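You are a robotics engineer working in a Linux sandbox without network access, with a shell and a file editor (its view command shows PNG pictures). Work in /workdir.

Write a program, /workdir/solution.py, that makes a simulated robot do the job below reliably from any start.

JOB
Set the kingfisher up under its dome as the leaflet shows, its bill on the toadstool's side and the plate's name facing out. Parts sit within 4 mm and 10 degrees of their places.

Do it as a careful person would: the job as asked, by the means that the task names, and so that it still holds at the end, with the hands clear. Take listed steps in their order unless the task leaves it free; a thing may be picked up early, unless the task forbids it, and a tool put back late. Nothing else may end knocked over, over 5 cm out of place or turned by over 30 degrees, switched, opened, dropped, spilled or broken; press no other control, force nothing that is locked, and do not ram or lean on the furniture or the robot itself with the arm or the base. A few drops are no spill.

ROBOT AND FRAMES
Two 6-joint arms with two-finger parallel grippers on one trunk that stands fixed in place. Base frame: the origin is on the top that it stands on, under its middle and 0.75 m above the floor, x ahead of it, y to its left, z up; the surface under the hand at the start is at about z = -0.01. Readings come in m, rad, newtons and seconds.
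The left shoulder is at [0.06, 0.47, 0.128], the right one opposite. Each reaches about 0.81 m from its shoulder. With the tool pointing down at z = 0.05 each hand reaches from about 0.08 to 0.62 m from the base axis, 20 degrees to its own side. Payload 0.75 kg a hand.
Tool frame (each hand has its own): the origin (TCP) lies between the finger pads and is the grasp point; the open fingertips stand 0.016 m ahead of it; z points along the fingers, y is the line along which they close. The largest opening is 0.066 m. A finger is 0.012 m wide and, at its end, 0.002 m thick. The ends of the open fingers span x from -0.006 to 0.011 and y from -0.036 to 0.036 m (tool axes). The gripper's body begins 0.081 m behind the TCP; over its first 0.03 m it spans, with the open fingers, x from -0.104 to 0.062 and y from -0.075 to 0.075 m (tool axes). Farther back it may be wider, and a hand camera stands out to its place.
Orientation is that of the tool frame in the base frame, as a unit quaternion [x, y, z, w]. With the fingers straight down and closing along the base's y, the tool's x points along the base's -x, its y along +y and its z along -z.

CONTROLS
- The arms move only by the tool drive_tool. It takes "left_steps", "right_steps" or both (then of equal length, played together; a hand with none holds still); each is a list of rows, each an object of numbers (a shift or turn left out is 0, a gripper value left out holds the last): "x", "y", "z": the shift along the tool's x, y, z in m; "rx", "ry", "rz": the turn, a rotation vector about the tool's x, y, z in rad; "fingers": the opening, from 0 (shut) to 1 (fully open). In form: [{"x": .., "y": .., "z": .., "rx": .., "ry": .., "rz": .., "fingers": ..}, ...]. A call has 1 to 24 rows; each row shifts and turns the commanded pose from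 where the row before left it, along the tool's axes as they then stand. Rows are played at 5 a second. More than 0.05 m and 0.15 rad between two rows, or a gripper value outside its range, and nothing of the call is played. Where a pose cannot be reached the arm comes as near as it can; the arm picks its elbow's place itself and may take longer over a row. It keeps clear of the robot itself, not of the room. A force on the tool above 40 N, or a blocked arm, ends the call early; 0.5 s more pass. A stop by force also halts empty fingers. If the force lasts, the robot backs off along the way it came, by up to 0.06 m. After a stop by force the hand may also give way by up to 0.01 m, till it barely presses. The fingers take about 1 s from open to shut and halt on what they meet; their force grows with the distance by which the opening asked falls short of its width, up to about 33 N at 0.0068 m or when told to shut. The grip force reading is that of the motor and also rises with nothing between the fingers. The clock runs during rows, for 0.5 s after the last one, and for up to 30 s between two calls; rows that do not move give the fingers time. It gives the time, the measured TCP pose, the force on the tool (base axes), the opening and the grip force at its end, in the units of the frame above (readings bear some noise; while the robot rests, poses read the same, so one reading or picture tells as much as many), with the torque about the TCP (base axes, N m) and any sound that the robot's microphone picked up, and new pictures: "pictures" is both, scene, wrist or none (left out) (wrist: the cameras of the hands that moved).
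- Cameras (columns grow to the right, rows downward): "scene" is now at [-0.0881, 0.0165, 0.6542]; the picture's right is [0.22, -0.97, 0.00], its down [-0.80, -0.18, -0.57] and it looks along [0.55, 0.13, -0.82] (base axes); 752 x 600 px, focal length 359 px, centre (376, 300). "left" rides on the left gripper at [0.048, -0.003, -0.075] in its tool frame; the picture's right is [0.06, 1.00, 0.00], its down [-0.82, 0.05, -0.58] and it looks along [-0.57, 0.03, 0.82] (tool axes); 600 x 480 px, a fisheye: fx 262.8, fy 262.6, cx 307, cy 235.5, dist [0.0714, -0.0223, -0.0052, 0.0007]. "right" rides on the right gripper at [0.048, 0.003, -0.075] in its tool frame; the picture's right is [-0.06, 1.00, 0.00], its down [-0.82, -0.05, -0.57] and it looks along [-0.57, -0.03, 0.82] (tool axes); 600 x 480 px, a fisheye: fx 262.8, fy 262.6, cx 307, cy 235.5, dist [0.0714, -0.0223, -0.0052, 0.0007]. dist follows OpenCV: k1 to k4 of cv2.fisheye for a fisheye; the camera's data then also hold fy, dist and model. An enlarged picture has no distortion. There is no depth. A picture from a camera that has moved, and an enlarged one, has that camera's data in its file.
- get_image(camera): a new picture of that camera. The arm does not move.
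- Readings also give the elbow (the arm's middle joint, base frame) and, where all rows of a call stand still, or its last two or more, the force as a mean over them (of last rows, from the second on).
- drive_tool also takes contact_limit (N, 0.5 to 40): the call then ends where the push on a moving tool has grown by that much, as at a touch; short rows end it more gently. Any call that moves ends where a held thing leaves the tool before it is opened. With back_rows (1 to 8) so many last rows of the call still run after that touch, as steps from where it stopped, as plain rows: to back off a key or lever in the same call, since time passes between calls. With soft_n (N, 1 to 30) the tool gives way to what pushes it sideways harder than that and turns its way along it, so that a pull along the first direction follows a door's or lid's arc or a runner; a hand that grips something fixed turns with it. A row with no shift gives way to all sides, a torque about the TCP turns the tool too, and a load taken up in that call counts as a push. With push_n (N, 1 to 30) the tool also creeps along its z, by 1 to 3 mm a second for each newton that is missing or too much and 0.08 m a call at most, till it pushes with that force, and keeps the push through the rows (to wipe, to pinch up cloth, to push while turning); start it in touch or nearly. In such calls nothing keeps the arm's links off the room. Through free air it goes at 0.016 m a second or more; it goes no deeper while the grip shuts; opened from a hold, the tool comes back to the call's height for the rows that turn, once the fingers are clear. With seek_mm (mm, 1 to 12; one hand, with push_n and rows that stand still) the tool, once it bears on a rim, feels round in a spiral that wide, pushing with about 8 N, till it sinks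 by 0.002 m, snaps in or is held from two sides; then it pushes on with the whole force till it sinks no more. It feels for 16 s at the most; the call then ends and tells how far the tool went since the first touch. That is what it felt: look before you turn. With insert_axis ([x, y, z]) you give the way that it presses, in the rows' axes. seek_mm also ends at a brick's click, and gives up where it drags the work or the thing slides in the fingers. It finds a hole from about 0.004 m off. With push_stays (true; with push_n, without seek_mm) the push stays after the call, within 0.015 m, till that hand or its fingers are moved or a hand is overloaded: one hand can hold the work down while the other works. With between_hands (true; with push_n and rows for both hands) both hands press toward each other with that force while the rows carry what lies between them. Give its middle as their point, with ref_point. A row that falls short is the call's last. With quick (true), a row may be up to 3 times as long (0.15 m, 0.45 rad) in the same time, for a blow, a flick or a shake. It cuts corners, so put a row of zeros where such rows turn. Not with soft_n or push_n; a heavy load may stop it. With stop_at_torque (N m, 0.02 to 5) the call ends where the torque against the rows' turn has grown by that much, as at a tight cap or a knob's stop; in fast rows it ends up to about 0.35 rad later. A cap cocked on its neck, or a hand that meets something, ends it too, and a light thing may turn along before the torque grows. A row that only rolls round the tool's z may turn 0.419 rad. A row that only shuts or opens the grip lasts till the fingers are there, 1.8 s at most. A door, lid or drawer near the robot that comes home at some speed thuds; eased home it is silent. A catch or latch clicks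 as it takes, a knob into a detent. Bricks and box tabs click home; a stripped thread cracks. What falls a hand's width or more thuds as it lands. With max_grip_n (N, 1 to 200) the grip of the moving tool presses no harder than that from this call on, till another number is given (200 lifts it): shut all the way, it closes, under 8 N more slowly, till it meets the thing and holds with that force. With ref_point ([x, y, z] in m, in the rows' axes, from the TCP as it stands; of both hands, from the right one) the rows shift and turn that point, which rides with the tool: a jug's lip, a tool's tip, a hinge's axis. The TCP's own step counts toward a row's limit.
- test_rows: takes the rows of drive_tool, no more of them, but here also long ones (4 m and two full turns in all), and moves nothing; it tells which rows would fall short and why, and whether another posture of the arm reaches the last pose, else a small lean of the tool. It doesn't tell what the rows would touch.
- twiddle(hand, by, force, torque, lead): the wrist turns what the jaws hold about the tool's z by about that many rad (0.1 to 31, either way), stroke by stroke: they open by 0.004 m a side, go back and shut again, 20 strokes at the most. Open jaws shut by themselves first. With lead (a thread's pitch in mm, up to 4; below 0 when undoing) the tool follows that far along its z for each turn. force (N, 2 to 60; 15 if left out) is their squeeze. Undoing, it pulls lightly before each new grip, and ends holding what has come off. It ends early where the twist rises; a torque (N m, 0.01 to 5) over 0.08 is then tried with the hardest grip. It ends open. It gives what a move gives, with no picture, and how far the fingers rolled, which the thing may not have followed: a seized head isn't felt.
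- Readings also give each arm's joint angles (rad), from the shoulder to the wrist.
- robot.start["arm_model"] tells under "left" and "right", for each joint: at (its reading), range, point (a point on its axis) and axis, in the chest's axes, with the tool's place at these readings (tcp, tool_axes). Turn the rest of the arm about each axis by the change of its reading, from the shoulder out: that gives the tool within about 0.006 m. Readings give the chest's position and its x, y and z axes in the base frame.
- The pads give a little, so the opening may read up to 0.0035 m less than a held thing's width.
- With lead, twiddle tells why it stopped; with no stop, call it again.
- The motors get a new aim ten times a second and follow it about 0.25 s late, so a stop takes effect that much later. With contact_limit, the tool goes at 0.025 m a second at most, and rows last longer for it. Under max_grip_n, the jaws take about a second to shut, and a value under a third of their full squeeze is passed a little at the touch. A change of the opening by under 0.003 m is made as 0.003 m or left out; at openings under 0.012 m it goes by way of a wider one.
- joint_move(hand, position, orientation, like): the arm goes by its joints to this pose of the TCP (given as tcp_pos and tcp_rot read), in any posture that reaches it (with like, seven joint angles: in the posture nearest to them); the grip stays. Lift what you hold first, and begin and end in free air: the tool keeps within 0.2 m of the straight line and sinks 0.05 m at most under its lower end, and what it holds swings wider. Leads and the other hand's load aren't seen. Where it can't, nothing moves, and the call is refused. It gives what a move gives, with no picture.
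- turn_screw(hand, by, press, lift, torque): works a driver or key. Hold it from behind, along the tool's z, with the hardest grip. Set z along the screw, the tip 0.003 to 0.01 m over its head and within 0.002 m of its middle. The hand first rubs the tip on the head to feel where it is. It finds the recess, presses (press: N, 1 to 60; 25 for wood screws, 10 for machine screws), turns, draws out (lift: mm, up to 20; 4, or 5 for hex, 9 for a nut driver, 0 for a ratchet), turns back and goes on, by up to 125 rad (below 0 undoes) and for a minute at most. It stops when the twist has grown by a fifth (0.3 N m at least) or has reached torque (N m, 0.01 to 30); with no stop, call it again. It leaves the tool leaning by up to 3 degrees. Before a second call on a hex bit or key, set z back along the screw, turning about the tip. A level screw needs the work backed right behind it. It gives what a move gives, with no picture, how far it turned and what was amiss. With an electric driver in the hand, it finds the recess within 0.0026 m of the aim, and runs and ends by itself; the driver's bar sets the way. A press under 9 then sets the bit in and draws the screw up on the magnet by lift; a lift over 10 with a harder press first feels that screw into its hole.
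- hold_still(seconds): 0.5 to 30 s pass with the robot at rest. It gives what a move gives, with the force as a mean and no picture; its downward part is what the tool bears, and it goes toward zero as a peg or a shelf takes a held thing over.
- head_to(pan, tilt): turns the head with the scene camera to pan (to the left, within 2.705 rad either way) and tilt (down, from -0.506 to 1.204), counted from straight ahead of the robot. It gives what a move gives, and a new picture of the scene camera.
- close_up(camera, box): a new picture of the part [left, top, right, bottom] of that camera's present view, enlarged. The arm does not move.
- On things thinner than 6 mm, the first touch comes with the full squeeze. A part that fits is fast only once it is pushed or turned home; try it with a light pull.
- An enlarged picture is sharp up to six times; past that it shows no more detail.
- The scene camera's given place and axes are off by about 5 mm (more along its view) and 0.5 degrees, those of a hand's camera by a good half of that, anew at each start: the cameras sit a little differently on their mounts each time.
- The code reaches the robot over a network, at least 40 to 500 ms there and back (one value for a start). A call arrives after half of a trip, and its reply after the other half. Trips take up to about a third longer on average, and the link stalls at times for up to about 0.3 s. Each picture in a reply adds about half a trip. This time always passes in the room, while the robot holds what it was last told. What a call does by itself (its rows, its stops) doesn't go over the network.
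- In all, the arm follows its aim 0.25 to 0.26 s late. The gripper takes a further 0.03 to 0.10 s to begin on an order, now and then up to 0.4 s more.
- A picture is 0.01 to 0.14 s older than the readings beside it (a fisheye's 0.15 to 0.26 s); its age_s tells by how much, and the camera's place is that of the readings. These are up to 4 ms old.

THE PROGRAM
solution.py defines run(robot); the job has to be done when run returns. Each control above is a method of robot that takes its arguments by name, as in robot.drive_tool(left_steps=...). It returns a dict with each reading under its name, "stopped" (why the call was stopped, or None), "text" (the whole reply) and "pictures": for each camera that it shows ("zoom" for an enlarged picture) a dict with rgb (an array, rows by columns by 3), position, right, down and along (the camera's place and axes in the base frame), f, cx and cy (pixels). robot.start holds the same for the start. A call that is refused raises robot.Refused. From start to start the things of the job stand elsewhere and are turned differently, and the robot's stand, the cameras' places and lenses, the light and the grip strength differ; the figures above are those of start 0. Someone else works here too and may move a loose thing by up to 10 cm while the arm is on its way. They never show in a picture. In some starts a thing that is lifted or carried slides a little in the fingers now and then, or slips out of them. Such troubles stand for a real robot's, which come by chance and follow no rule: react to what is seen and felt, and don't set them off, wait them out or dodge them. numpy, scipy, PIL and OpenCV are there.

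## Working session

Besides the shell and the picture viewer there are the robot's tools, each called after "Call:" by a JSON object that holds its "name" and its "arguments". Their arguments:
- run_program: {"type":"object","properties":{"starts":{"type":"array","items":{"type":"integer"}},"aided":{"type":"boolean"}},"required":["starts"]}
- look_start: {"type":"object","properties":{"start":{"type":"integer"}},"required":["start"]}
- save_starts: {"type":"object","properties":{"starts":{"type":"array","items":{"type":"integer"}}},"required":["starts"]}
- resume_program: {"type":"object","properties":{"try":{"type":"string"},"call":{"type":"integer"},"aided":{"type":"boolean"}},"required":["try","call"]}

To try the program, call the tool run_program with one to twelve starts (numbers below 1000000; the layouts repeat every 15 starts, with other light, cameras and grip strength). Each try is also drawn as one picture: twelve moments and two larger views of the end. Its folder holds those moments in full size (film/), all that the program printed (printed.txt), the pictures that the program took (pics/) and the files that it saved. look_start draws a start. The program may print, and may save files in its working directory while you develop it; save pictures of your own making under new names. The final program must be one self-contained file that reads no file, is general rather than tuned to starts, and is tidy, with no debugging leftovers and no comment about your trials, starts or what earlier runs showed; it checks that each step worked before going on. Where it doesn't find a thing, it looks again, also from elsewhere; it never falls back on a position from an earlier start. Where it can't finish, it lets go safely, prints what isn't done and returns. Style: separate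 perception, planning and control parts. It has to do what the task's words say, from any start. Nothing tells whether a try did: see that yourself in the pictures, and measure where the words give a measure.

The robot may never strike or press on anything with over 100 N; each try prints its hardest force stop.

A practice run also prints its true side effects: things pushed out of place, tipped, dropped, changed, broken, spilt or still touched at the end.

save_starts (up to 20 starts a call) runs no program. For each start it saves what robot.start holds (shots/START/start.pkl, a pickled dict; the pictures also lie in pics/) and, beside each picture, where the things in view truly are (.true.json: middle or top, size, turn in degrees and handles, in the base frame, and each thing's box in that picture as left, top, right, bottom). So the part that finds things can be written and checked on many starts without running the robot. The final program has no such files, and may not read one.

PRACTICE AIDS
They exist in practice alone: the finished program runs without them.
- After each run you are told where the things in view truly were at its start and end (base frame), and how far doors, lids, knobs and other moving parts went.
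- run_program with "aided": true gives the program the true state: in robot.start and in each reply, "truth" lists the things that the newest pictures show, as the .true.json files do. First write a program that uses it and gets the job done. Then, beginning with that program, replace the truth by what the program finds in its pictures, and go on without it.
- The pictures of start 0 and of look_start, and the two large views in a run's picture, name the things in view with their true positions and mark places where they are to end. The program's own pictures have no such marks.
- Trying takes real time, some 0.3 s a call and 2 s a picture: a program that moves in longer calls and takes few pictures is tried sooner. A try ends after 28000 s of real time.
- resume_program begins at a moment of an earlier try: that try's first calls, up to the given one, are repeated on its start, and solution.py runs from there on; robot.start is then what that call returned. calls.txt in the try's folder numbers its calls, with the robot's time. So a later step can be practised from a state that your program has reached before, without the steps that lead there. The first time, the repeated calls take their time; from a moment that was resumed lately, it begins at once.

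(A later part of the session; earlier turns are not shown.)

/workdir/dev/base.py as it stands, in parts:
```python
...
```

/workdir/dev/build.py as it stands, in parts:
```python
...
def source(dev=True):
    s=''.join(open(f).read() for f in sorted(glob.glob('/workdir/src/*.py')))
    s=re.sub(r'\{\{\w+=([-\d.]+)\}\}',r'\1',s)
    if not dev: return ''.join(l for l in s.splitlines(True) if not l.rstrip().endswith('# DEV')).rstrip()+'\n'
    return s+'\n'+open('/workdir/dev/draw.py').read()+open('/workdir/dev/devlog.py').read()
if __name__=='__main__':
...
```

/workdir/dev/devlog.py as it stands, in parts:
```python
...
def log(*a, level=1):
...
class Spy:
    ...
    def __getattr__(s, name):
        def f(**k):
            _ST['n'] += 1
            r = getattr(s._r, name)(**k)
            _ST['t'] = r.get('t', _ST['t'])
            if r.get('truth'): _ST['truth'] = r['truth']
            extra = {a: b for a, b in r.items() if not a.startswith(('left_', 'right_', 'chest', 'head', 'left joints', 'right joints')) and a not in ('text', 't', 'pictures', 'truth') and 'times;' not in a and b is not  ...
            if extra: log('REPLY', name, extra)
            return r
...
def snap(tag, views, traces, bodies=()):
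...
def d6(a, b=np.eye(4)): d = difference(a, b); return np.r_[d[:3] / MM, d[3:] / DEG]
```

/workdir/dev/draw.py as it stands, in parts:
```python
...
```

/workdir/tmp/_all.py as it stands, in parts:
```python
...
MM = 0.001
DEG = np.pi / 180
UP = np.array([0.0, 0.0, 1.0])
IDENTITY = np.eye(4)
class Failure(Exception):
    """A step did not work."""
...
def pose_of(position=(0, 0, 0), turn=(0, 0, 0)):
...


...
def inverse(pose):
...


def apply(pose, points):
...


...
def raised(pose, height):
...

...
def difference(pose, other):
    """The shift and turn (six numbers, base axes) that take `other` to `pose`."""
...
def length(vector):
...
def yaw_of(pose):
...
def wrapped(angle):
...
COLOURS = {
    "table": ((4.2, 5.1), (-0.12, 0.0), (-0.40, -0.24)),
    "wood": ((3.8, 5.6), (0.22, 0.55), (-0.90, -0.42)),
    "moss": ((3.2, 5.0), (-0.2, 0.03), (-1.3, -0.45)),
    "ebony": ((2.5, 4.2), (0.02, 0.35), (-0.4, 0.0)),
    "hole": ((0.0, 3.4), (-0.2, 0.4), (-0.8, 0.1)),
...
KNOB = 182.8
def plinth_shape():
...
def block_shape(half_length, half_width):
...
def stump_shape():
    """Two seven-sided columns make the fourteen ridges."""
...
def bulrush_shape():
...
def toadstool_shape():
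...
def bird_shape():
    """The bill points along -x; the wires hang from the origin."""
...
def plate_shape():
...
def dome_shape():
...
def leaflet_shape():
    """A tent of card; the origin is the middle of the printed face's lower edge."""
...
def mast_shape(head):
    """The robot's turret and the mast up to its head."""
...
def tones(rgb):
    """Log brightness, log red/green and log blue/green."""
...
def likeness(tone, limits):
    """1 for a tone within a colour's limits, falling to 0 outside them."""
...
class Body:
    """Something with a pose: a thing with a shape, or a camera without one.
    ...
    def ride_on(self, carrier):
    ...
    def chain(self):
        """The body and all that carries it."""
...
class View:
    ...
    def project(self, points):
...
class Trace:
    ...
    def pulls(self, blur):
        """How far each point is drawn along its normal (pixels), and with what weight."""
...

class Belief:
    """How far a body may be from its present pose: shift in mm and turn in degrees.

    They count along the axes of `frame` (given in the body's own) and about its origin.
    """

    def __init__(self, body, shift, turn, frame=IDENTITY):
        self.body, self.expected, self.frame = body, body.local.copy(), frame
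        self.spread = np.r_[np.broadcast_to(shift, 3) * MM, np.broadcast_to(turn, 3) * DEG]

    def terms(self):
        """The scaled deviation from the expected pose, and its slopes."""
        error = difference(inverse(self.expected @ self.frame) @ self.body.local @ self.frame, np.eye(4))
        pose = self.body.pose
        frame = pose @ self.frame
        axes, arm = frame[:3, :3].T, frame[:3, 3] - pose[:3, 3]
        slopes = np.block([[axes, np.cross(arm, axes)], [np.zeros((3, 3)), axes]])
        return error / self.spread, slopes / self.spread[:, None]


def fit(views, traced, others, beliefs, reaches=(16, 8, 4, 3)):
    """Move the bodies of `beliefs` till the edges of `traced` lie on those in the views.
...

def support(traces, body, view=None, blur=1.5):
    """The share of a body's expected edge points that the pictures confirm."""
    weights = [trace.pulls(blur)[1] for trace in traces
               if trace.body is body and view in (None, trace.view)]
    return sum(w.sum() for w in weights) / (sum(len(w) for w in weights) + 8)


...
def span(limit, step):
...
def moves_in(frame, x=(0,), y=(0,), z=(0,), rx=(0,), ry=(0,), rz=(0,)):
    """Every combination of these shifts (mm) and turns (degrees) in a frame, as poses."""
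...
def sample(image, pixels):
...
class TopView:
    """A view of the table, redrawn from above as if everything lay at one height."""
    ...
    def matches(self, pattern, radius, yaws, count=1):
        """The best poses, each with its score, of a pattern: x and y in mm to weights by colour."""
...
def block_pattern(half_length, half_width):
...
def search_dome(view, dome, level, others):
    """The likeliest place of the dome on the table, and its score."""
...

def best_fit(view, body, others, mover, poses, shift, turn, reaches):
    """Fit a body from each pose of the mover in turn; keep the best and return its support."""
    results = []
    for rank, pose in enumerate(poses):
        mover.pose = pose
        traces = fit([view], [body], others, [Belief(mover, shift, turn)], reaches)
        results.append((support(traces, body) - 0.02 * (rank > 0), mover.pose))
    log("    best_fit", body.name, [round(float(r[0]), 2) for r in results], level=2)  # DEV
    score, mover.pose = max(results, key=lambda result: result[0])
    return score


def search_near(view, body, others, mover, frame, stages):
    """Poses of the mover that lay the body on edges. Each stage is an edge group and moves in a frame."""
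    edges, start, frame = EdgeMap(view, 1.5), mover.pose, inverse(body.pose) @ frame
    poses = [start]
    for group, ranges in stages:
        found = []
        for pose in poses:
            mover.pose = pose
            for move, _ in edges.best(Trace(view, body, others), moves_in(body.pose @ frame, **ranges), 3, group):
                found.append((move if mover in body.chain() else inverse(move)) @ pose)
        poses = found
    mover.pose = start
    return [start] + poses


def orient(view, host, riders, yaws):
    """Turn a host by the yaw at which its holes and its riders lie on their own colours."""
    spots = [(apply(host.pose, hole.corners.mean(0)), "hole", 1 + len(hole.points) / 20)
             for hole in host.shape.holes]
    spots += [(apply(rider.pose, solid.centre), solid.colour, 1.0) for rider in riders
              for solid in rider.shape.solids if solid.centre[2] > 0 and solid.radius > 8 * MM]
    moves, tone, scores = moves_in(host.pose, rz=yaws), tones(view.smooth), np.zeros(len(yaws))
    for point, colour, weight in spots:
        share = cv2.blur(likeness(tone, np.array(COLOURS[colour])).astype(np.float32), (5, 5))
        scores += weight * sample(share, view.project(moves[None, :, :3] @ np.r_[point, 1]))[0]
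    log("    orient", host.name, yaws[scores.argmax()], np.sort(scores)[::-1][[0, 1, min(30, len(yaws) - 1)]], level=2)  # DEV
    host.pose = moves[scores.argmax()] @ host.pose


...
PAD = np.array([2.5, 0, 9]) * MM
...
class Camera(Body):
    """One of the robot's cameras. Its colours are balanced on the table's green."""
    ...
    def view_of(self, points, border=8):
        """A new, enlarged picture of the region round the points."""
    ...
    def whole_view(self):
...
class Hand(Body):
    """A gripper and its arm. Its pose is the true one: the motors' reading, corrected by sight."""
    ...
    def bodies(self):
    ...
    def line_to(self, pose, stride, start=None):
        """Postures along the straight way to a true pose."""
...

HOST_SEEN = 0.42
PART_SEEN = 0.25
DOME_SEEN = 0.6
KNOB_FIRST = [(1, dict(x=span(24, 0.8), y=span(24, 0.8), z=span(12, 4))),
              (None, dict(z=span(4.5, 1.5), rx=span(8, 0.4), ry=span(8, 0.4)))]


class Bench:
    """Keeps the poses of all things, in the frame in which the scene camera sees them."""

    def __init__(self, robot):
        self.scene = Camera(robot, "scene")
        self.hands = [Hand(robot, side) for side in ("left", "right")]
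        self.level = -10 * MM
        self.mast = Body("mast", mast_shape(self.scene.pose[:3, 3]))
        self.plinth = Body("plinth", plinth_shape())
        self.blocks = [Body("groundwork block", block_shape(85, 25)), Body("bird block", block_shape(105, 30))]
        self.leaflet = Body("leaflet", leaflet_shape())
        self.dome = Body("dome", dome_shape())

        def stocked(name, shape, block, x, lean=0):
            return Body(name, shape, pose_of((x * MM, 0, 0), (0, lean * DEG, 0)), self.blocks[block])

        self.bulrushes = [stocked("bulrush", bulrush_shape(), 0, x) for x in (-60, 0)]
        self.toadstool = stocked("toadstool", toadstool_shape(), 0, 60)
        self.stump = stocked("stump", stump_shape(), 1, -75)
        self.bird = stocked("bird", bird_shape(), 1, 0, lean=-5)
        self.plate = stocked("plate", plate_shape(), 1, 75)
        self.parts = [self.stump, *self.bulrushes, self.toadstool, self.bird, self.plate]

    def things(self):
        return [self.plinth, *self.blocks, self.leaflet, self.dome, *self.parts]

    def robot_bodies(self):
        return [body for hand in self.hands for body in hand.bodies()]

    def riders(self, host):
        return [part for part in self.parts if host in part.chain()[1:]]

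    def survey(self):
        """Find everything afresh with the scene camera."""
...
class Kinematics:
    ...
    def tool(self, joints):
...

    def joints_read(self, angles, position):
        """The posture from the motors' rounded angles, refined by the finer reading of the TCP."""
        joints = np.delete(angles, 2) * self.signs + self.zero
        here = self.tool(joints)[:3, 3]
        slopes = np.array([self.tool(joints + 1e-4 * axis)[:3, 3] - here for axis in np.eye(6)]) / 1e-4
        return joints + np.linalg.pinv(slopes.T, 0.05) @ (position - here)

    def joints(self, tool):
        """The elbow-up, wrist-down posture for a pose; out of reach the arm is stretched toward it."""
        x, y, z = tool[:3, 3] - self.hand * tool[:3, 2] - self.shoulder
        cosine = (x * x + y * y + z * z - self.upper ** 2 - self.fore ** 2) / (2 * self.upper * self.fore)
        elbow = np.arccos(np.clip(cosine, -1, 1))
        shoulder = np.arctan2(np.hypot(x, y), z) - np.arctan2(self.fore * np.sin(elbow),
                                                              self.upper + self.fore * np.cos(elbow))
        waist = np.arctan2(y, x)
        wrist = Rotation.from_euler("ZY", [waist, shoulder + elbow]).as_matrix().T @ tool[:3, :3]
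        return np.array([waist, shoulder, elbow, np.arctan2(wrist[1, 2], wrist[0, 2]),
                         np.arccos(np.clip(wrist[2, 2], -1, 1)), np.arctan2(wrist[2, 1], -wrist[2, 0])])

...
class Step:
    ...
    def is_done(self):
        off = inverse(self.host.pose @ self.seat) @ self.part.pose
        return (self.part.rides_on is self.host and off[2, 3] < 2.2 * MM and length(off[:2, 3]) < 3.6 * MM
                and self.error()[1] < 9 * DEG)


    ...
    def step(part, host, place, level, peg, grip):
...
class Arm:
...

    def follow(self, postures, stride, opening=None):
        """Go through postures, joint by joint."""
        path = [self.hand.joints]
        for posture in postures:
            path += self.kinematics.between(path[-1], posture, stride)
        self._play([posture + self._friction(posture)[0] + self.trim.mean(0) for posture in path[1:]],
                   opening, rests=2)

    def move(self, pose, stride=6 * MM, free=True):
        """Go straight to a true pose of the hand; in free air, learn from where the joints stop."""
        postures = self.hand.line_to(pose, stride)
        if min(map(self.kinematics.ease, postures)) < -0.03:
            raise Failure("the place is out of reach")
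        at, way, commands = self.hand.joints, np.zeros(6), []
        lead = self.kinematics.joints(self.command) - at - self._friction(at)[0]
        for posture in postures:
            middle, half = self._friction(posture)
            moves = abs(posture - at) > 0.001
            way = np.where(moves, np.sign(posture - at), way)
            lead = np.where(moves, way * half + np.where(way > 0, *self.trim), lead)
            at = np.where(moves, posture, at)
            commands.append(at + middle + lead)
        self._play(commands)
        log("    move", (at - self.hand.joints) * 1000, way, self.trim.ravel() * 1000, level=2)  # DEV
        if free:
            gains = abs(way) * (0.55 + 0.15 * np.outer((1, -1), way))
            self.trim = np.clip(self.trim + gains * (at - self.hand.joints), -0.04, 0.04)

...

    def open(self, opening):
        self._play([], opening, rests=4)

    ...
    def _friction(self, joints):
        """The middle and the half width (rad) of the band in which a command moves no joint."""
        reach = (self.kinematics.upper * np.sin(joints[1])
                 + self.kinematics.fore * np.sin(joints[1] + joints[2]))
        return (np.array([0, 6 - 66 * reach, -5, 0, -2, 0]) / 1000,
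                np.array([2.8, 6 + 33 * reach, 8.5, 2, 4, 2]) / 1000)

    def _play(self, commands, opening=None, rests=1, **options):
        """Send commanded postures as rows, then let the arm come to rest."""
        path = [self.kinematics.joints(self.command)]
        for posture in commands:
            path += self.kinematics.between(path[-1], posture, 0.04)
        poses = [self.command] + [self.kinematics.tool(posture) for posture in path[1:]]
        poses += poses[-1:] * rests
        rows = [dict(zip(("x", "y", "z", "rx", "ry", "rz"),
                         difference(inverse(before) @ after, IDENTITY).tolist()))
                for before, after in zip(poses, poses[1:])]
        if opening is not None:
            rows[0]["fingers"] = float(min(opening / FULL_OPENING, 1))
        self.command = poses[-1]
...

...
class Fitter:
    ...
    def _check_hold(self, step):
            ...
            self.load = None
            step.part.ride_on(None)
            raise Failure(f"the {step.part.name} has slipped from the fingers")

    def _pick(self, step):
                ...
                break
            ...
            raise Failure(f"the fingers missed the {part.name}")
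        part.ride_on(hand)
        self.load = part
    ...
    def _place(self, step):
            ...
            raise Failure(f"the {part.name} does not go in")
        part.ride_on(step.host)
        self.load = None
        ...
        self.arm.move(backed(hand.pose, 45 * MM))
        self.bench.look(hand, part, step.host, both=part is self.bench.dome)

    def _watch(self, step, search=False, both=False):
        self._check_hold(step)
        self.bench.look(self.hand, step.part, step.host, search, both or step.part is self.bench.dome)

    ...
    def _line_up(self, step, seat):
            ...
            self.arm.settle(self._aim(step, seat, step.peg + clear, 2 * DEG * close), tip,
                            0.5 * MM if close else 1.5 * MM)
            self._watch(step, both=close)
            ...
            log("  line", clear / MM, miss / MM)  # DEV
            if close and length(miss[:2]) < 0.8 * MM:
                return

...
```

Call:
{"name": "resume_program", "arguments": {"try": "012_start0", "call": 1}}

```text
start 0: the program crashed; ended at 2 s after 0 calls; force stops 0; side effects: none; picture: runs/013_start0/film.png
truly, at the start (base frame, m): stump middle [0.17, 0.345, 0.023], turned -101.0 degrees; bulrush middle [0.326, 0.369, 0.057], turned -109.0 degrees; bulrush middle [0.306, 0.312, 0.057], turned -109.0 degrees; toadstool middle [0.287, 0.255, 0.024], turned -109.0 degrees; wired kingfisher middle [0.159, 0.287, 0.042], turned -101.0 degrees; kingfisher plate middle [0.142, 0.197, 0.019], turned -101.0 degrees; knobbed dome middle [0.246, -0.123, 0.085], turned -120.0 degrees; groundwork block middle [0.306, 0.312, 0.002], turned -109.0 degrees; bird block middle [0.156, 0.271, 0.002], turned -101.0 degrees;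 mossy plinth middle [0.335, 0.099, 0.005], turned -94.0 degrees; kingfisher leaflet middle [0.595, 0.097, 0.123], turned -84.0 degrees
truly, at the end (base frame, m): stump middle [0.17, 0.345, 0.023], turned -101.0 degrees; bulrush middle [0.326, 0.369, 0.057], turned -109.0 degrees; bulrush middle [0.306, 0.312, 0.057], turned -109.0 degrees; toadstool middle [0.287, 0.255, 0.024], turned -109.0 degrees; wired kingfisher middle [0.159, 0.287, 0.042], turned -101.0 degrees; kingfisher plate middle [0.142, 0.197, 0.019], turned -101.0 degrees; knobbed dome middle [0.246, -0.123, 0.085], turned -120.0 degrees; mossy plinth middle [0.335, 0.099, 0.005], turned -94.0 degrees; groundwork block middle [0.306, 0.312, 0.002], turned -109.0 degrees; bird block middle [0.156, 0.271, 0.002], turned -101.0 degrees; kingfisher leaflet middle [0.595, 0.097, 0.123], turned -84.0 degrees
Traceback (most recent call last):
  File "solution.py", line 1643, in run
    def run(robot): _run(Spy(robot))
                    ~~~~^^^^^^^^^^^^
  File "solution.py", line 1632, in run
    hand=Hand(robot,'left');arm=Arm(robot,hand);c=arm.kinematics
  File "solution.py", line 837, in __init__
    self.camera = Camera(robot, side, self)
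                  ~~~~~~^^^^^^^^^^^^^^^^^^^
  File "solution.py", line 793, in __init__
    self.robot, self.lens = robot, robot.start["pictures"][name]
                                   ~~~~~~~~~~~~~~~~~~~~~~~^^^^^^
KeyError: 'left'
```

```bash
cd /workdir && python3 tmp/a.py
```

```text
up sd [0.92 0.83 1.01 1.97 2.5  3.08] sd diff [1.23 1.18 1.18 3.43 3.82 5.16]
   dj0 -2,5,-5,0,0,-2,5,2,0,-9,0,7,-5   dj5 -9,13,-4,-3,-4,4,5,-2,4,-7,-4,12,-12
dn sd [1.19 1.03 0.84 3.55 1.89 2.34] sd diff [1.57 0.84 1.65 3.73 2.6  3.6 ]
   dj0 -2,5,-7,4,0,3,0,-5   dj5 -5,2,-9,9,-2,2,1,-3
rest sd [1.01 0.48 0.84 2.07 1.38 2.42] sd diff [0.76 0.43 1.06 2.43 1.15 3.03]
   dj0 0,5,0,2,0,0,0   dj5 0,5,0,-2,0,4,0
j0 sd [0.71 0.91 1.26 4.85 2.65 3.35] sd diff [0.3  0.25 0.4  1.58 1.27 2.01]
   dj0 3,2,4,3,0,0,0,0,-3,-2,-4,-1,-2,-2,0,-3,0   dj5 0,0,1,4,-4,-1,-4,5,0,0,0,0,-1,-2,5,0,0
j3 sd [0.49 0.94 0.91 4.87 2.47 1.02] sd diff [0.44 0.42 0.39 2.74 2.53 0.42]
   dj0 4,0,0,0,0,0,0,0,0,0,0,0,0,0,2,0,0   dj5 4,0,0,0,0,0,0,0,0,0,0,0,0,0,3,0,0
j4 sd [0.25 1.08 0.94 6.33 1.56 3.97] sd diff [0.28 0.46 0.3  2.13 1.38 1.37]
   dj0 0,0,0,0,0,0,0,0,0,0,0,0,0,0,-1,0,0   dj5 0,0,-5,0,0,0,0,0,0,0,-7,0,0,0,0,0,0
j5 sd [0.25 0.66 0.5  4.49 1.41 4.38] sd diff [0.19 0.26 0.36 1.52 0.87 2.49]
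   dj0 0,2,0,0,0,0,0,2,0,0,0,0,0,0,0,0,0   dj5 0,11,0,0,0,0,0,3,0,0,-3,0,0,-4,0,0,-3
Jup sd [0.7  0.42 0.64 0.09 2.69 0.3 ] sd diff [1.15 0.45 0.6  0.03 3.56 0.6 ]
   dj0 -3,-2   dj5 -3,-4
```

Call:
{"name": "run_program", "arguments": {"starts": [0]}}

```text
start 0: the program ran to its end; ended at 236 s after 176 calls; force stops 0; side effects: none; picture: runs/014_start0/film.png
truly, at the start (base frame, m): stump middle [0.17, 0.345, 0.023], turned -101.0 degrees; bulrush middle [0.326, 0.369, 0.057], turned -109.0 degrees; bulrush middle [0.306, 0.312, 0.057], turned -109.0 degrees; toadstool middle [0.287, 0.255, 0.024], turned -109.0 degrees; wired kingfisher middle [0.159, 0.287, 0.042], turned -101.0 degrees; kingfisher plate middle [0.142, 0.197, 0.019], turned -101.0 degrees; knobbed dome middle [0.246, -0.123, 0.085], turned -120.0 degrees; groundwork block middle [0.306, 0.312, 0.002], turned -109.0 degrees; bird block middle [0.156, 0.271, 0.002], turned -101.0 degrees; mossy plinth middle [0.335, 0.099, 0.005], turned -94.0 degrees; kingfisher leaflet middle [0.595, 0.097, 0.123], turned -84.0 degrees
truly, at the end (base frame, m): stump middle [0.17, 0.345, 0.023], turned -101.0 degrees; bulrush middle [0.326, 0.369, 0.057], turned -109.0 degrees; bulrush middle [0.306, 0.312, 0.057], turned -109.0 degrees; toadstool middle [0.287, 0.255, 0.024], turned -109.0 degrees; wired kingfisher middle [0.159, 0.287, 0.042], turned -101.0 degrees; kingfisher plate middle [0.142, 0.197, 0.019], turned -101.0 degrees; knobbed dome middle [0.246, -0.123, 0.085], turned -120.0 degrees; groundwork block middle [0.306, 0.312, 0.002], turned -109.0 degrees; mossy plinth middle [0.335, 0.099, 0.005], turned -94.0 degrees; bird block middle [0.156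, 0.271, 0.002], turned -101.0 degrees; kingfisher leaflet middle [0.595, 0.097, 0.123], turned -84.0 degrees
```

```bash
cd /workdir && python3 tmp/a.py
```

```text
0.5_1_1_0 sd [0.54 0.5  0.44 2.21 1.24 0.6 ] sd diff [0.42 0.53 0.27 2.11 1.51 0.63]
   dj0 0,0,0,0,0,0,0,0,2,0,0,0,0,0,1,2,0,0,0,0,0,0,2   dj5 0,0,0,0,0,0,0,0,2,0,0,0,0,0,2,0,0,0,0,0,0,0,0
1_1_1_0 sd [0.4  0.42 0.55 1.73 1.89 1.27] sd diff [0.36 0.57 0.37 2.01 1.71 1.09]
   dj0 3,0,0,0,0,2,0,0,0,3,2,2,0,0,2,0,1,0,2,0,0,0,4   dj5 3,0,0,0,0,0,0,0,0,2,2,2,0,0,1,0,6,0,1,0,0,0,6
2_1_1_0 sd [0.48 0.57 0.71 2.98 1.81 2.28] sd diff [0.55 0.61 0.42 3.14 2.26 1.83]
   dj0 0,1,7,0,2,0,4,0,5,2,1,4,0,2,0,3,2,2,0,3,2,2,1   dj5 2,2,5,0,2,0,1,0,9,2,2,3,0,2,2,3,0,0,0,0,2,2,1
5_1_1_0 sd [0.66 0.55 1.1  3.64 1.76 2.2 ] sd diff [0.6  0.61 0.37 3.3  2.09 2.84]
   dj0 3,4,3,5,4,5,4,7,3,4,6,4,7,9,1,4,9,1,7,6,3,7,2   dj5 3,4,3,6,5,7,3,7,6,0,8,4,5,7,3,9,2,5,5,7,6,1,7
5_10_1_0 sd [1.12 0.68 0.94 2.59 2.33 5.92] sd diff [0.65 0.8  0.51 4.07 1.75 2.42]
   dj0 4,7,0,9,3,4,5,3,7,6,5,5,3,9,5,6,5,3,6,3,9,0,7   dj5 2,4,3,4,3,4,3,-2,9,5,4,5,0,7,7,5,9,-2,4,7,8,2,5
5_1_0_0 sd [0.4  0.64 1.23 2.37 2.71 2.  ] sd diff [0.46 0.58 0.5  3.09 2.07 1.81]
   dj0 3,4,5,5,5,6,5,5,5,7,2,3,6,8,6,3,7,5,2,9,5,5,0   dj5 3,6,5,7,5,7,7,2,9,5,-2,5,6,12,5,4,7,6,2,9,3,7,0
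5_1_1_1 sd [0.54 0.53 1.27 3.61 1.79 1.66] sd diff [0.49 0.56 0.45 3.95 1.2  2.07]
   dj0 2,5,5,2,7,5,7,4,5,5,2,7,3,6,5,7,2,5,7,5,5,6,3   dj5 6,5,3,6,8,7,2,5,7,7,-1,5,7,7,3,6,3,5,7,7,0,7,5
```

```bash
cd /workdir && python3 - <<'E'
import sys;sys.path.insert(0,'dev');from sub import *
cut('60_','    def move(self','    def open(self','''    def move(self, pose, stride=6 * MM, free=True):
        """Go straight to a true pose of the hand."""
        self._lead_through(self.hand.line_to(pose, stride), free)

    def settle(self, pose, point, within):
        """Move, then correct with the big joints till a point of the tool frame is where it should be."""
        self.move(pose)
        for _ in range(6):
            miss = apply(pose, point) - apply(self.hand.pose, point)
            log("    settle", miss / MM, difference(self.hand.pose, pose)[3:] / DEG, level=2)  # DEV
            if length(miss * (1, 1, 0.5)) < within:
                break
            slopes = self.kinematics.slopes(self.hand.joints, apply(self.hand.local, point))
            change = np.r_[np.linalg.lstsq(slopes[:, :3], miss, rcond=0.05)[0], 0, 0, 0]
            self._lead_through([self.hand.joints + change], True)

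''')
sub('60_','    def _play(self','''    def _lead_through(self, postures, free):
        """Command each joint that has to move just past its band; in free air, learn from where it stops."""
        if min(map(self.kinematics.ease, postures)) < -0.03:
            raise Failure("the place is out of reach")
        at, way, commands = self.hand.joints, np.zeros(6), []
        lead = self.kinematics.joints(self.command) - at - self._friction(at)[0]
        lead += np.clip(self.trim.mean(0) - lead, -0.0015, 0.0015)
        for posture in postures:
            middle, half = self._friction(posture)
            moves = abs(posture - at) > 0.001
            way = np.where(moves, np.sign(posture - at), way)
            lead = np.where(moves, way * half + np.where(way > 0, *self.trim), lead)
            at = np.where(moves, posture, at)
            commands.append(at + middle + lead)
        self._play(commands)
        log("    move", (at - self.hand.joints) * 1000, way, self.trim.ravel() * 1000, level=2)  # DEV
        if free:
            gains = abs(way) * (0.55 + 0.1 * np.outer((1, -1), way))
            self.trim = np.clip(self.trim + gains * (at - self.hand.joints), -0.03, 0.03)

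    def _play(self''')
sub('60_','''        self._play([posture + self._friction(posture)[0] + self.trim.mean(0) for posture in path[1:]],
                   opening, rests=2)''','''        self.trim -= 0.5 * self.trim.mean(0)
        self._play([posture + self._friction(posture)[0] + self.trim.mean(0) for posture in path[1:]], rests=2)''')
sub('60_','def follow(self, postures, stride, opening=None)','def follow(self, postures, stride)')
sub('60_','[0, 6 - 66 * reach, -5, 0, -2, 0]','[0, 5 - 66 * reach, -10, 0, 0, 0]')
sub('60_','[2.8, 6 + 33 * reach, 8.5, 2, 4, 2]','[2.4, 6 + 33 * reach, 7, 2, 3.5, 2]')
cut('50_','    def joints_read','    def joints(self','''    def slopes(self, joints, point):
        """How a point of the tool frame moves with each joint."""
        moved = np.array([apply(self.tool(joints + 1e-4 * axis), point) for axis in np.eye(6)])
        return (moved - apply(self.tool(joints), point)).T / 1e-4

    def joints_read(self, angles, position):
        """The posture from the motors' rounded angles, refined by the finer reading of the TCP."""
        joints = np.delete(angles, 2) * self.signs + self.zero
        miss = position - self.tool(joints)[:3, 3]
        return joints + np.linalg.lstsq(self.slopes(joints, (0, 0, 0)), miss, rcond=0.05)[0]

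''')
cut('30_','class Belief','    def terms','''class Belief:
    """How far a body may be from its expected pose (else its present one), in mm and degrees.

    Shift and turn count along the axes of `frame` (given in the body's own) and about its origin.
    """

    def __init__(self, body, shift, turn, frame=IDENTITY, expected=None):
        self.body, self.frame = body, frame
        self.expected = body.local if expected is None else expected
        self.spread = np.r_[np.broadcast_to(shift, 3) * MM, np.broadcast_to(turn, 3) * DEG]
        if body.shape is not None and body.shape.lathed:
            self.spread[5] = 0.01 * DEG

''')
cut('35_','def best_fit','def search_near','''def best_fit(views, traced, others, mover, poses, belief, reaches):
    """Fit from each pose of the mover in turn; keep the best and return its support.

    `belief` makes the mover's Belief. The first pose is only given up for a clearly better one.
    """
    results = []
    for rank, pose in enumerate(poses):
        mover.pose = pose
        traces = fit(views, traced, others, [belief(mover)], reaches)
        results.append((support(traces) - 0.03 * (rank > 0), mover.pose))
    log("    best_fit", traced[0].name, [round(float(r[0]), 2) for r in results], level=2)  # DEV
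    score, mover.pose = max(results, key=lambda result: result[0])
    return score


def within(shift, turn):
    return lambda body: Belief(body, shift, turn)


''')
sub('35_','    return [start] + poses\n','    return poses\n')
cut('35_','def orient(',None,'''def search_yaws(view, host, riders, yaws):
    """The poses of a host, turned by the few yaws at which holes and riders lie on their own colours."""
    spots = [(apply(host.pose, hole.corners.mean(0)), "hole", 1 + len(hole.points) / 20)
             for hole in host.shape.holes]
    spots += [(apply(rider.pose, solid.centre), solid.colour, 2.0) for rider in riders
              for solid in rider.shape.solids if solid.centre[2] > 0 and solid.radius > 8 * MM]
    moves, tone, scores = moves_in(host.pose, rz=yaws), tones(view.smooth), np.zeros(len(yaws))
    for point, colour, weight in spots:
        share = cv2.blur(likeness(tone, np.array(COLOURS[colour])).astype(np.float32), (5, 5))
        scores += weight * sample(share, view.project(moves[None, :, :3] @ np.r_[point, 1]))[0]
    poses = []
    while len(poses) < 3 and scores.max() >= 0:
        best = scores.argmax()
        poses.append(moves[best] @ host.pose)
        scores[abs(wrapped((yaws - yaws[best]) * DEG)) < 8 * DEG] = -1
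    return poses


''')
cut('30_','def support(',None,'''def support(traces, body=None, view=None):
    """The share of the expected edge points (of one body, in one view) that the pictures confirm."""
    weights = [trace.pulls(1.5)[1] for trace in traces if body in (None, trace.body) and view in (None, trace.view)]
    return sum(weight.sum() for weight in weights) / (sum(map(len, weights)) + 8)


''')
cut('45_','HOST_SEEN =',None,'''HOST_SEEN = 0.42
PART_SEEN = 0.3
DOME_SEEN = 0.6
KNOB_FIRST = [(1, dict(x=span(24, 0.8), y=span(24, 0.8), z=span(12, 4))),
              (None, dict(z=span(4.5, 1.5), rx=span(8, 0.4), ry=span(8, 0.4)))]


class Part(Body):
    """A thing to be mounted. It stands in a host at `home`, rides in a hand, or is loose."""

    def __init__(self, name, shape, host=None, home=None):
        super().__init__(name, shape, IDENTITY if home is None else home, host)
        self.home = home
        self.last_support = 1.0

    def hand_over(self, carrier, home=None):
        self.ride_on(carrier)
        self.home = home

    def belief(self):
        if self.home is None:
            return Belief(self, 1.5, 3, pose_of(self.shape.centre))
        if self.shape.clear:
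            return Belief(self, 3, 2, expected=self.home)
        return Belief(self, (0.06, 0.06, 2), (3, 3, 1), pose_of(-UP * 3 * MM), self.home)


class Bench:
    """Keeps the poses of all things, in the frame in which the scene camera sees them."""

    def __init__(self, robot):
        self.scene = Camera(robot, "scene")
        self.hands = [Hand(robot, side) for side in ("left", "right")]
        self.level = -10 * MM
        self.mast = Body("mast", mast_shape(self.scene.pose[:3, 3]))
        self.plinth = Body("plinth", plinth_shape())
        self.blocks = [Body("groundwork block", block_shape(85, 25)), Body("bird block", block_shape(105, 30))]
        self.leaflet = Body("leaflet", leaflet_shape())
        self.dome = Part("dome", dome_shape())

        def stocked(name, shape, block, x, lean=0):
            return Part(name, shape, self.blocks[block], pose_of((x * MM, 0, 0), (0, lean * DEG, 0)))

        self.bulrushes = [stocked("bulrush", bulrush_shape(), 0, x) for x in (-60, 0)]
        self.toadstool = stocked("toadstool", toadstool_shape(), 0, 60)
        self.stump = stocked("stump", stump_shape(), 1, -75)
        self.bird = stocked("bird", bird_shape(), 1, -0.5, lean=-4)
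        self.plate = stocked("plate", plate_shape(), 1, 75)
        self.parts = [self.stump, *self.bulrushes, self.toadstool, self.bird, self.plate]

    def things(self):
        return [self.plinth, *self.blocks, self.leaflet, self.dome, *self.parts]

    def robot_bodies(self):
        return [body for hand in self.hands for body in hand.bodies()]

    def riders(self, host):
        return [part for part in self.parts if host in part.chain()[1:]]

    def survey(self):
        """Find everything afresh with the scene camera."""
        whole = self.scene.whole_view()
        found = TopView(whole, self.level + 25 * MM).matches(plinth_pattern, 0.095, [yaw_of(self.plinth.pose)], 2)
        self._find_host(whole, self.plinth, [raised(pose, 5 * MM) for pose, _ in found], np.arange(360))
        self.level = self.plinth.pose[2, 3] + self.plinth.shape.corners[:, 2].min()
        top, taken = TopView(whole, self.level + 12 * MM), self.plinth
        for block in self.blocks:
            pattern = block_pattern(*block.shape.corners.max(0)[:2] / MM)
            found = top.matches(pattern, 0.14, np.arange(0, 180, 5) * DEG, 4)
            poses = [raised(pose, 12 * MM) for pose, _ in found if length((pose - taken.pose)[:2, 3]) > 0.05]
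            self._find_host(whole, block, poses, np.array([0, 180]))
            taken = block
        found = TopView(whole, self.level).matches(leaflet_pattern, 0.27, np.arange(0, 360, 4) * DEG, 3)
        best_fit([whole], [self.leaflet], self.robot_bodies(), self.leaflet, [pose for pose, _ in found],
                 within((15, 15, 2), (0.3, 0.3, 4)), (12, 6, 3))
        log("leaflet", d6(self.leaflet.pose))  # DEV
        if self.dome.rides_on not in self.hands:
            self._find_dome(whole)
        snap("whole", [whole], fit([whole], self.things(), self.robot_bodies(), [], (3,)), self.things() + self.robot_bodies())  # DEV

    def _find_host(self, whole, host, poses, yaws):
        """Fit the plinth or a block, and the parts that stand in it."""
        riders, others = self.riders(host), self.robot_bodies()
        best_fit([whole], [host], others, host, poses, within((10, 10, 0.1), (0.01, 0.01, 5)), (10, 6, 3))
        corners = apply(host.pose, host.shape.corners)
        tallest = max([0] + [apply(rider.pose, rider.shape.corners)[:, 2].max() - host.pose[2, 3] for rider in riders])
        view = self.scene.view_of(np.vstack([corners, corners + UP * tallest * 0.8]))
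        belief = Belief(host, (10, 10, 10 if host is self.plinth else 2), (0.5, 0.5, 3))
        fit([view], [host], others, [belief], (24, 12, 6, 3))
        best_fit([view], [host] + riders, others, host, search_yaws(view, host, riders, yaws) + [host.pose],
                 within(1, (0.1, 0.1, 4)), (16, 8, 4))
        fit([view], [host], riders + others, [Belief(host, 2, (0.3, 0.3, 1))], (4, 3))
        traces = fit([view], [host] + riders, others, [rider.belief() for rider in riders], (8, 4, 3))
        log(host.name, d6(host.pose), [(b.name, round(float(support(traces, b)), 2)) for b in [host] + riders])  # DEV
        snap(host.name, [view], traces, [host] + riders + others)  # DEV
        if support(traces, host) < HOST_SEEN:
            raise Failure(f"the {host.name} is not to be seen")

    def _find_dome(self, whole):
        dome, others = self.dome, self.things() + self.robot_bodies()
        if dome.rides_on is None:
            dome.pose, _ = search_dome(whole, dome, self.level, others)
        view = self.scene.view_of(apply(dome.pose, dome.shape.corners), 15)
        poses = search_near(view, dome, others, dome, dome.pose, [(None, dict(x=span(25, 0.7), y=span(25, 0.7)))])
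        score = best_fit([view], [dome], others, dome, [dome.pose] + poses, within(2, 0.5), (8, 4, 3))
        log("dome", score, d6(dome.pose))  # DEV
        snap("dome", [view], fit([view], [dome], others, [], (3,)), others)  # DEV
        if score < DOME_SEEN:
            raise Failure("the dome is not to be seen")

    def look(self, hand, part, host, search=False, both=False):
        """Refit the hand against the host, and the part, in a new picture from the hand's camera.

        With `search` the hand may be far from where it is believed to be; with `both` the
        scene camera helps. A loose part is its own host.
        """
        marks, others = host.chain()[::-1], self.things() + self.robot_bodies()
        ground, held = marks[0], part.rides_on is hand
        around = apply(ground.pose, ground.shape.skin)
        around = around[length((around - part.pose[:3, 3])[:, :2]) < (0.25 if search else 0.08)]
        corners = apply(part.pose, part.shape.corners)
        views = [hand.camera.view_of(np.vstack([corners, around]), 30 if search else 8)]
        if both or (part in (self.bird, self.dome) and (held or ground is self.plinth)):
            views.append(self.scene.view_of(np.vstack([corners, apply(ground.pose, ground.shape.corners)])))
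            fit(views[1:], [ground], others, [Belief(ground, (2, 2, 0.05), (0.03, 0.03, 0.5))], (8, 4, 3))
        if part is self.dome and held:
            self._refit_hand(views[1], hand, part, others, search)
        else:
            self._refit_hand(views[0], hand, part if part is self.dome else ground, others, search)
        beliefs = [Belief(hand, 3, 1)] + [mark.belief() for mark in marks[1:]]
        if part is not host:
            self._refit_part(views, hand, part, others)
            beliefs.append(part.belief())
            marks = marks + [part]
        traces = fit(views, marks, others, beliefs, (8, 5, 3, 3))
        part.last_support = support(traces, part)
        log(part.name, "sup", np.array([support(traces, x, v) * 100 for x in marks for v in views]).astype(int), d6(inverse(host.pose) @ part.pose), "held", d6(inverse(part.pose) @ hand.pose @ pose_of(PAD))[:3], d6(hand.local), round(hand.opening / MM, 1), hand.force.round())  # DEV
        snap(part.name, views, traces, others)  # DEV
        if support(traces, ground) < (DOME_SEEN if ground is self.dome else HOST_SEEN):
            raise Failure(f"the {ground.name} is not where it was")
        if part.last_support < PART_SEEN:
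            raise Failure(f"the {part.name} is not where it was")

    def _refit_hand(self, view, hand, mark, others, search):
        """Correct the hand's pose by one thing that a view shows."""
        start, enough = hand.pose, 0.75 if mark is self.dome else 0.55
        if not search and best_fit([view], [mark], others, hand, [start], within(4, 1.5), (14, 7, 4)) > enough:
            return
        hand.pose, frame = start, view.camera.pose.copy()
        if mark is self.dome and view.camera is hand.camera:
            frame[:3, 3], stages = apply(mark.pose, UP * KNOB * MM), KNOB_FIRST
        else:
            frame[:3, 3] = mark.pose[:3, 3]
            stages = [(None, dict(x=span(30, 1.5), y=span(30, 1.5), z=span(8, 8), rz=span(5, 2.5)))]
        poses = [start] + search_near(view, mark, others, hand, frame, stages)
        best_fit([view], [mark], others, hand, poses, within(6, 2), (20, 10, 5, 3))

    def _refit_part(self, views, hand, part, others):
        """Fit a part; if it fits worse than before, it may have slid or settled, and is searched for."""
        start = part.pose
        if best_fit(views, [part], others, part, [start], Part.belief, (12, 6, 3)) > part.last_support - 0.06:
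            return
        poses, part.pose = [part.pose], start
        for view in views:
            frame = hand.pose @ pose_of(PAD)
            if part is self.dome:
                stages = [(None, dict(x=span(6, 2), z=span(6, 2), rx=span(3, 0.5), ry=span(10, 0.5)))]
            elif part.rides_on is hand:
                stages = [(None, dict(x=span(10, 1), z=span(10, 1), ry=span(21, 1.5)))]
            else:
                frame, stages = part.pose, [(None, dict(z=span(10, 1), rx=span(9, 1), ry=span(9, 1)))]
            poses += search_near(view, part, others, part, frame, stages)
        best_fit(views, [part], others, part, poses, Part.belief, (12, 6, 3))


''')
sub('70_','step.part.ride_on(None)','step.part.hand_over(None)');sub('70_','part.ride_on(hand)','part.hand_over(hand)')
sub('70_','part.ride_on(step.host)','part.hand_over(step.host, seat)')
sub('70_','search, both or step.part is self.bench.dome)','search, both)');sub('70_',', both=part is self.bench.dome)',')')
sub('70_','0.5 * MM if close','0.65 * MM if close');sub('70_','length(miss[:2]) < 0.8 * MM','length(miss[:2]) < 0.9 * MM')
sub('55_','''        return (self.part.rides_on is self.host and off[2, 3] < 2.2 * MM and length(off[:2, 3]) < 3.6 * MM''','''        return (self.part.rides_on is self.host and off[2, 3] < 2.8 * MM and length(off[:2, 3]) < 3.6 * MM''')
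sub('dev/devlog.py',"'pictures', 'truth')","'pictures', 'truth', 'taken')")
E
python3 dev/build.py
```

```text
(no output)
```

Call:
{"name": "run_program", "arguments": {"starts": [1,2,3,4]}}

```text
start 1: the program ran to its end; ended at 419 s after 307 calls; force stops 0; side effects: none; picture: runs/015_start1/film.png
truly, at the start (base frame, m): stump middle [0.248, 0.455, 0.03], turned -90.0 degrees; bulrush middle [0.367, 0.389, 0.064], turned -94.0 degrees; bulrush middle [0.363, 0.329, 0.064], turned -94.0 degrees; toadstool middle [0.36, 0.269, 0.031], turned -94.0 degrees; wired kingfisher middle [0.248, 0.395, 0.049], turned -90.0 degrees; kingfisher plate middle [0.248, 0.305, 0.026], turned -90.0 degrees; knobbed dome middle [0.272, -0.092, 0.092], turned -129.0 degrees; groundwork block middle [0.363, 0.329, 0.009], turned -94.0 degrees; bird block middle [0.248, 0.38, 0.009], turned -90.0 degrees; kingfisher leaflet middle [0.617, 0.22, 0.13], turned -111.0 degrees; mossy plinth middle [0.333, 0.118, 0.012], turned -92.0 degrees
truly, at the end (base frame, m): stump middle [0.333, 0.111, 0.036], turned -91.0 degrees; bulrush middle [0.368, 0.09, 0.07], turned -123.0 degrees; bulrush middle [0.37, 0.138, 0.07], turned -123.0 degrees; toadstool middle [0.296, 0.139, 0.037], turned -108.0 degrees; wired kingfisher middle [0.333, 0.127, 0.087], turned -91.0 degrees; kingfisher plate middle [0.256, 0.121, 0.025], turned -92.0 degrees; knobbed dome middle [0.334, 0.116, 0.115], turned -116.0 degrees; bird block middle [0.247, 0.381, 0.009], turned -90.0 degrees; groundwork block middle [0.363, 0.329, 0.009], turned -93.0 degrees
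Not done: []

start 2: the program ran to its end; ended at 706 s after 516 calls; force stops 0; side effects: none; picture: runs/015_start2/film.png
truly, at the start (base frame, m): stump middle [0.216, 0.459, 0.03], turned -110.0 degrees; bulrush middle [0.382, 0.413, 0.065], turned -91.0 degrees; bulrush middle [0.381, 0.353, 0.065], turned -91.0 degrees; toadstool middle [0.38, 0.293, 0.031], turned -91.0 degrees; wired kingfisher middle [0.196, 0.404, 0.05], turned -110.0 degrees; kingfisher plate middle [0.164, 0.319, 0.026], turned -110.0 degrees; knobbed dome middle [0.259, -0.097, 0.092], turned -64.0 degrees; groundwork block middle [0.381, 0.353, 0.01], turned -91.0 degrees; bird block middle [0.19, 0.389, 0.01], turned -110.0 degrees; mossy plinth middle [0.302, 0.146, 0.013], turned -90.0 degrees; kingfisher leaflet middle [0.539, 0.218, 0.13], turned -89.0 degrees
truly, at the end (base frame, m): stump middle [0.302, 0.14, 0.036], turned -91.0 degrees; bulrush middle [0.338, 0.12, 0.071], turned -148.0 degrees; bulrush middle [0.338, 0.167, 0.071], turned -122.0 degrees; toadstool middle [0.264, 0.166, 0.037], turned -121.0 degrees; wired kingfisher middle [0.302, 0.155, 0.088], turned -91.0 degrees; kingfisher plate middle [0.224, 0.147, 0.025], turned -91.0 degrees; knobbed dome middle [0.256, -0.083, 0.092], turned -65.0 degrees; mossy plinth middle [0.302, 0.146, 0.013], turned -90.0 degrees; kingfisher leaflet middle [0.539, 0.218, 0.13], turned -89.0 degrees
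Stopped: there is no clear way
Not done: ['dome']

start 3: the program ran to its end; ended at 492 s after 337 calls; force stops 0; side effects: none; picture: runs/015_start3/film.png
truly, at the start (base frame, m): stump middle [0.24, 0.448, 0.024], turned -94.0 degrees; bulrush middle [0.377, 0.404, 0.058], turned -94.0 degrees; bulrush middle [0.373, 0.344, 0.058], turned -94.0 degrees; toadstool middle [0.369, 0.285, 0.025], turned -94.0 degrees; wired kingfisher middle [0.236, 0.389, 0.043], turned -94.0 degrees; kingfisher plate middle [0.229, 0.298, 0.02], turned -94.0 degrees; knobbed dome middle [0.268, -0.046, 0.086], turned -85.0 degrees; groundwork block middle [0.373, 0.344, 0.003], turned -94.0 degrees; bird block middle [0.234, 0.373, 0.003], turned -94.0 degrees; mossy plinth middle [0.335, 0.143, 0.006], turned -92.0 degrees; kingfisher leaflet middle [0.569, 0.126, 0.124], turned -84.0 degrees
truly, at the end (base frame, m): stump middle [0.337, 0.133, 0.03], turned -92.0 degrees; bulrush middle [0.373, 0.113, 0.064], turned -135.0 degrees; bulrush middle [0.374, 0.161, 0.064], turned -121.0 degrees; toadstool middle [0.3, 0.161, 0.031], turned -120.0 degrees; wired kingfisher middle [0.338, 0.149, 0.081], turned -92.0 degrees; kingfisher plate middle [0.259, 0.141, 0.019], turned -91.0 degrees; knobbed dome middle [0.338, 0.139, 0.109], turned -73.0 degrees; bird block middle [0.235, 0.38, 0.003], turned -94.0 degrees; groundwork block middle [0.373, 0.344, 0.003], turned -94.0 degrees
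Not done: []

start 4: the program ran to its end; ended at 504 s after 301 calls; force stops 0; side effects: none; picture: runs/015_start4/film.png
truly, at the start (base frame, m): stump middle [0.152, 0.361, 0.029], turned -115.0 degrees; bulrush middle [0.357, 0.343, 0.063], turned -111.0 degrees; bulrush middle [0.336, 0.287, 0.063], turned -111.0 degrees; toadstool middle [0.314, 0.231, 0.03], turned -111.0 degrees; wired kingfisher middle [0.126, 0.308, 0.048], turned -115.0 degrees; kingfisher plate middle [0.088, 0.226, 0.025], turned -115.0 degrees; knobbed dome middle [0.254, -0.141, 0.091], turned -66.0 degrees; groundwork block middle [0.336, 0.287, 0.008], turned -111.0 degrees; bird block middle [0.12, 0.293, 0.008], turned -115.0 degrees; kingfisher leaflet middle [0.558, 0.19, 0.129], turned -79.0 degrees
truly, at the end (base frame, m): stump middle [0.153, 0.351, 0.029], turned -115.0 degrees; bulrush middle [0.357, 0.343, 0.063], turned -111.0 degrees; bulrush middle [0.336, 0.287, 0.063], turned -111.0 degrees; toadstool middle [0.314, 0.231, 0.03], turned -111.0 degrees; wired kingfisher middle [0.128, 0.297, 0.048], turned -116.0 degrees; kingfisher plate middle [0.088, 0.216, 0.025], turned -116.0 degrees; knobbed dome middle [0.254, -0.141, 0.091], turned -66.0 degrees; groundwork block middle [0.336, 0.287, 0.008], turned -111.0 degrees; bird block middle [0.121, 0.283, 0.008], turned -116.0 degrees; kingfisher leaflet middle [0.558, 0.19, 0.129], turned -79.0 degrees
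Stopped: the fingers missed the stump
Not done: ['stump', 'bulrush', 'bulrush', 'toadstool', 'bird', 'plate', 'dome']
```

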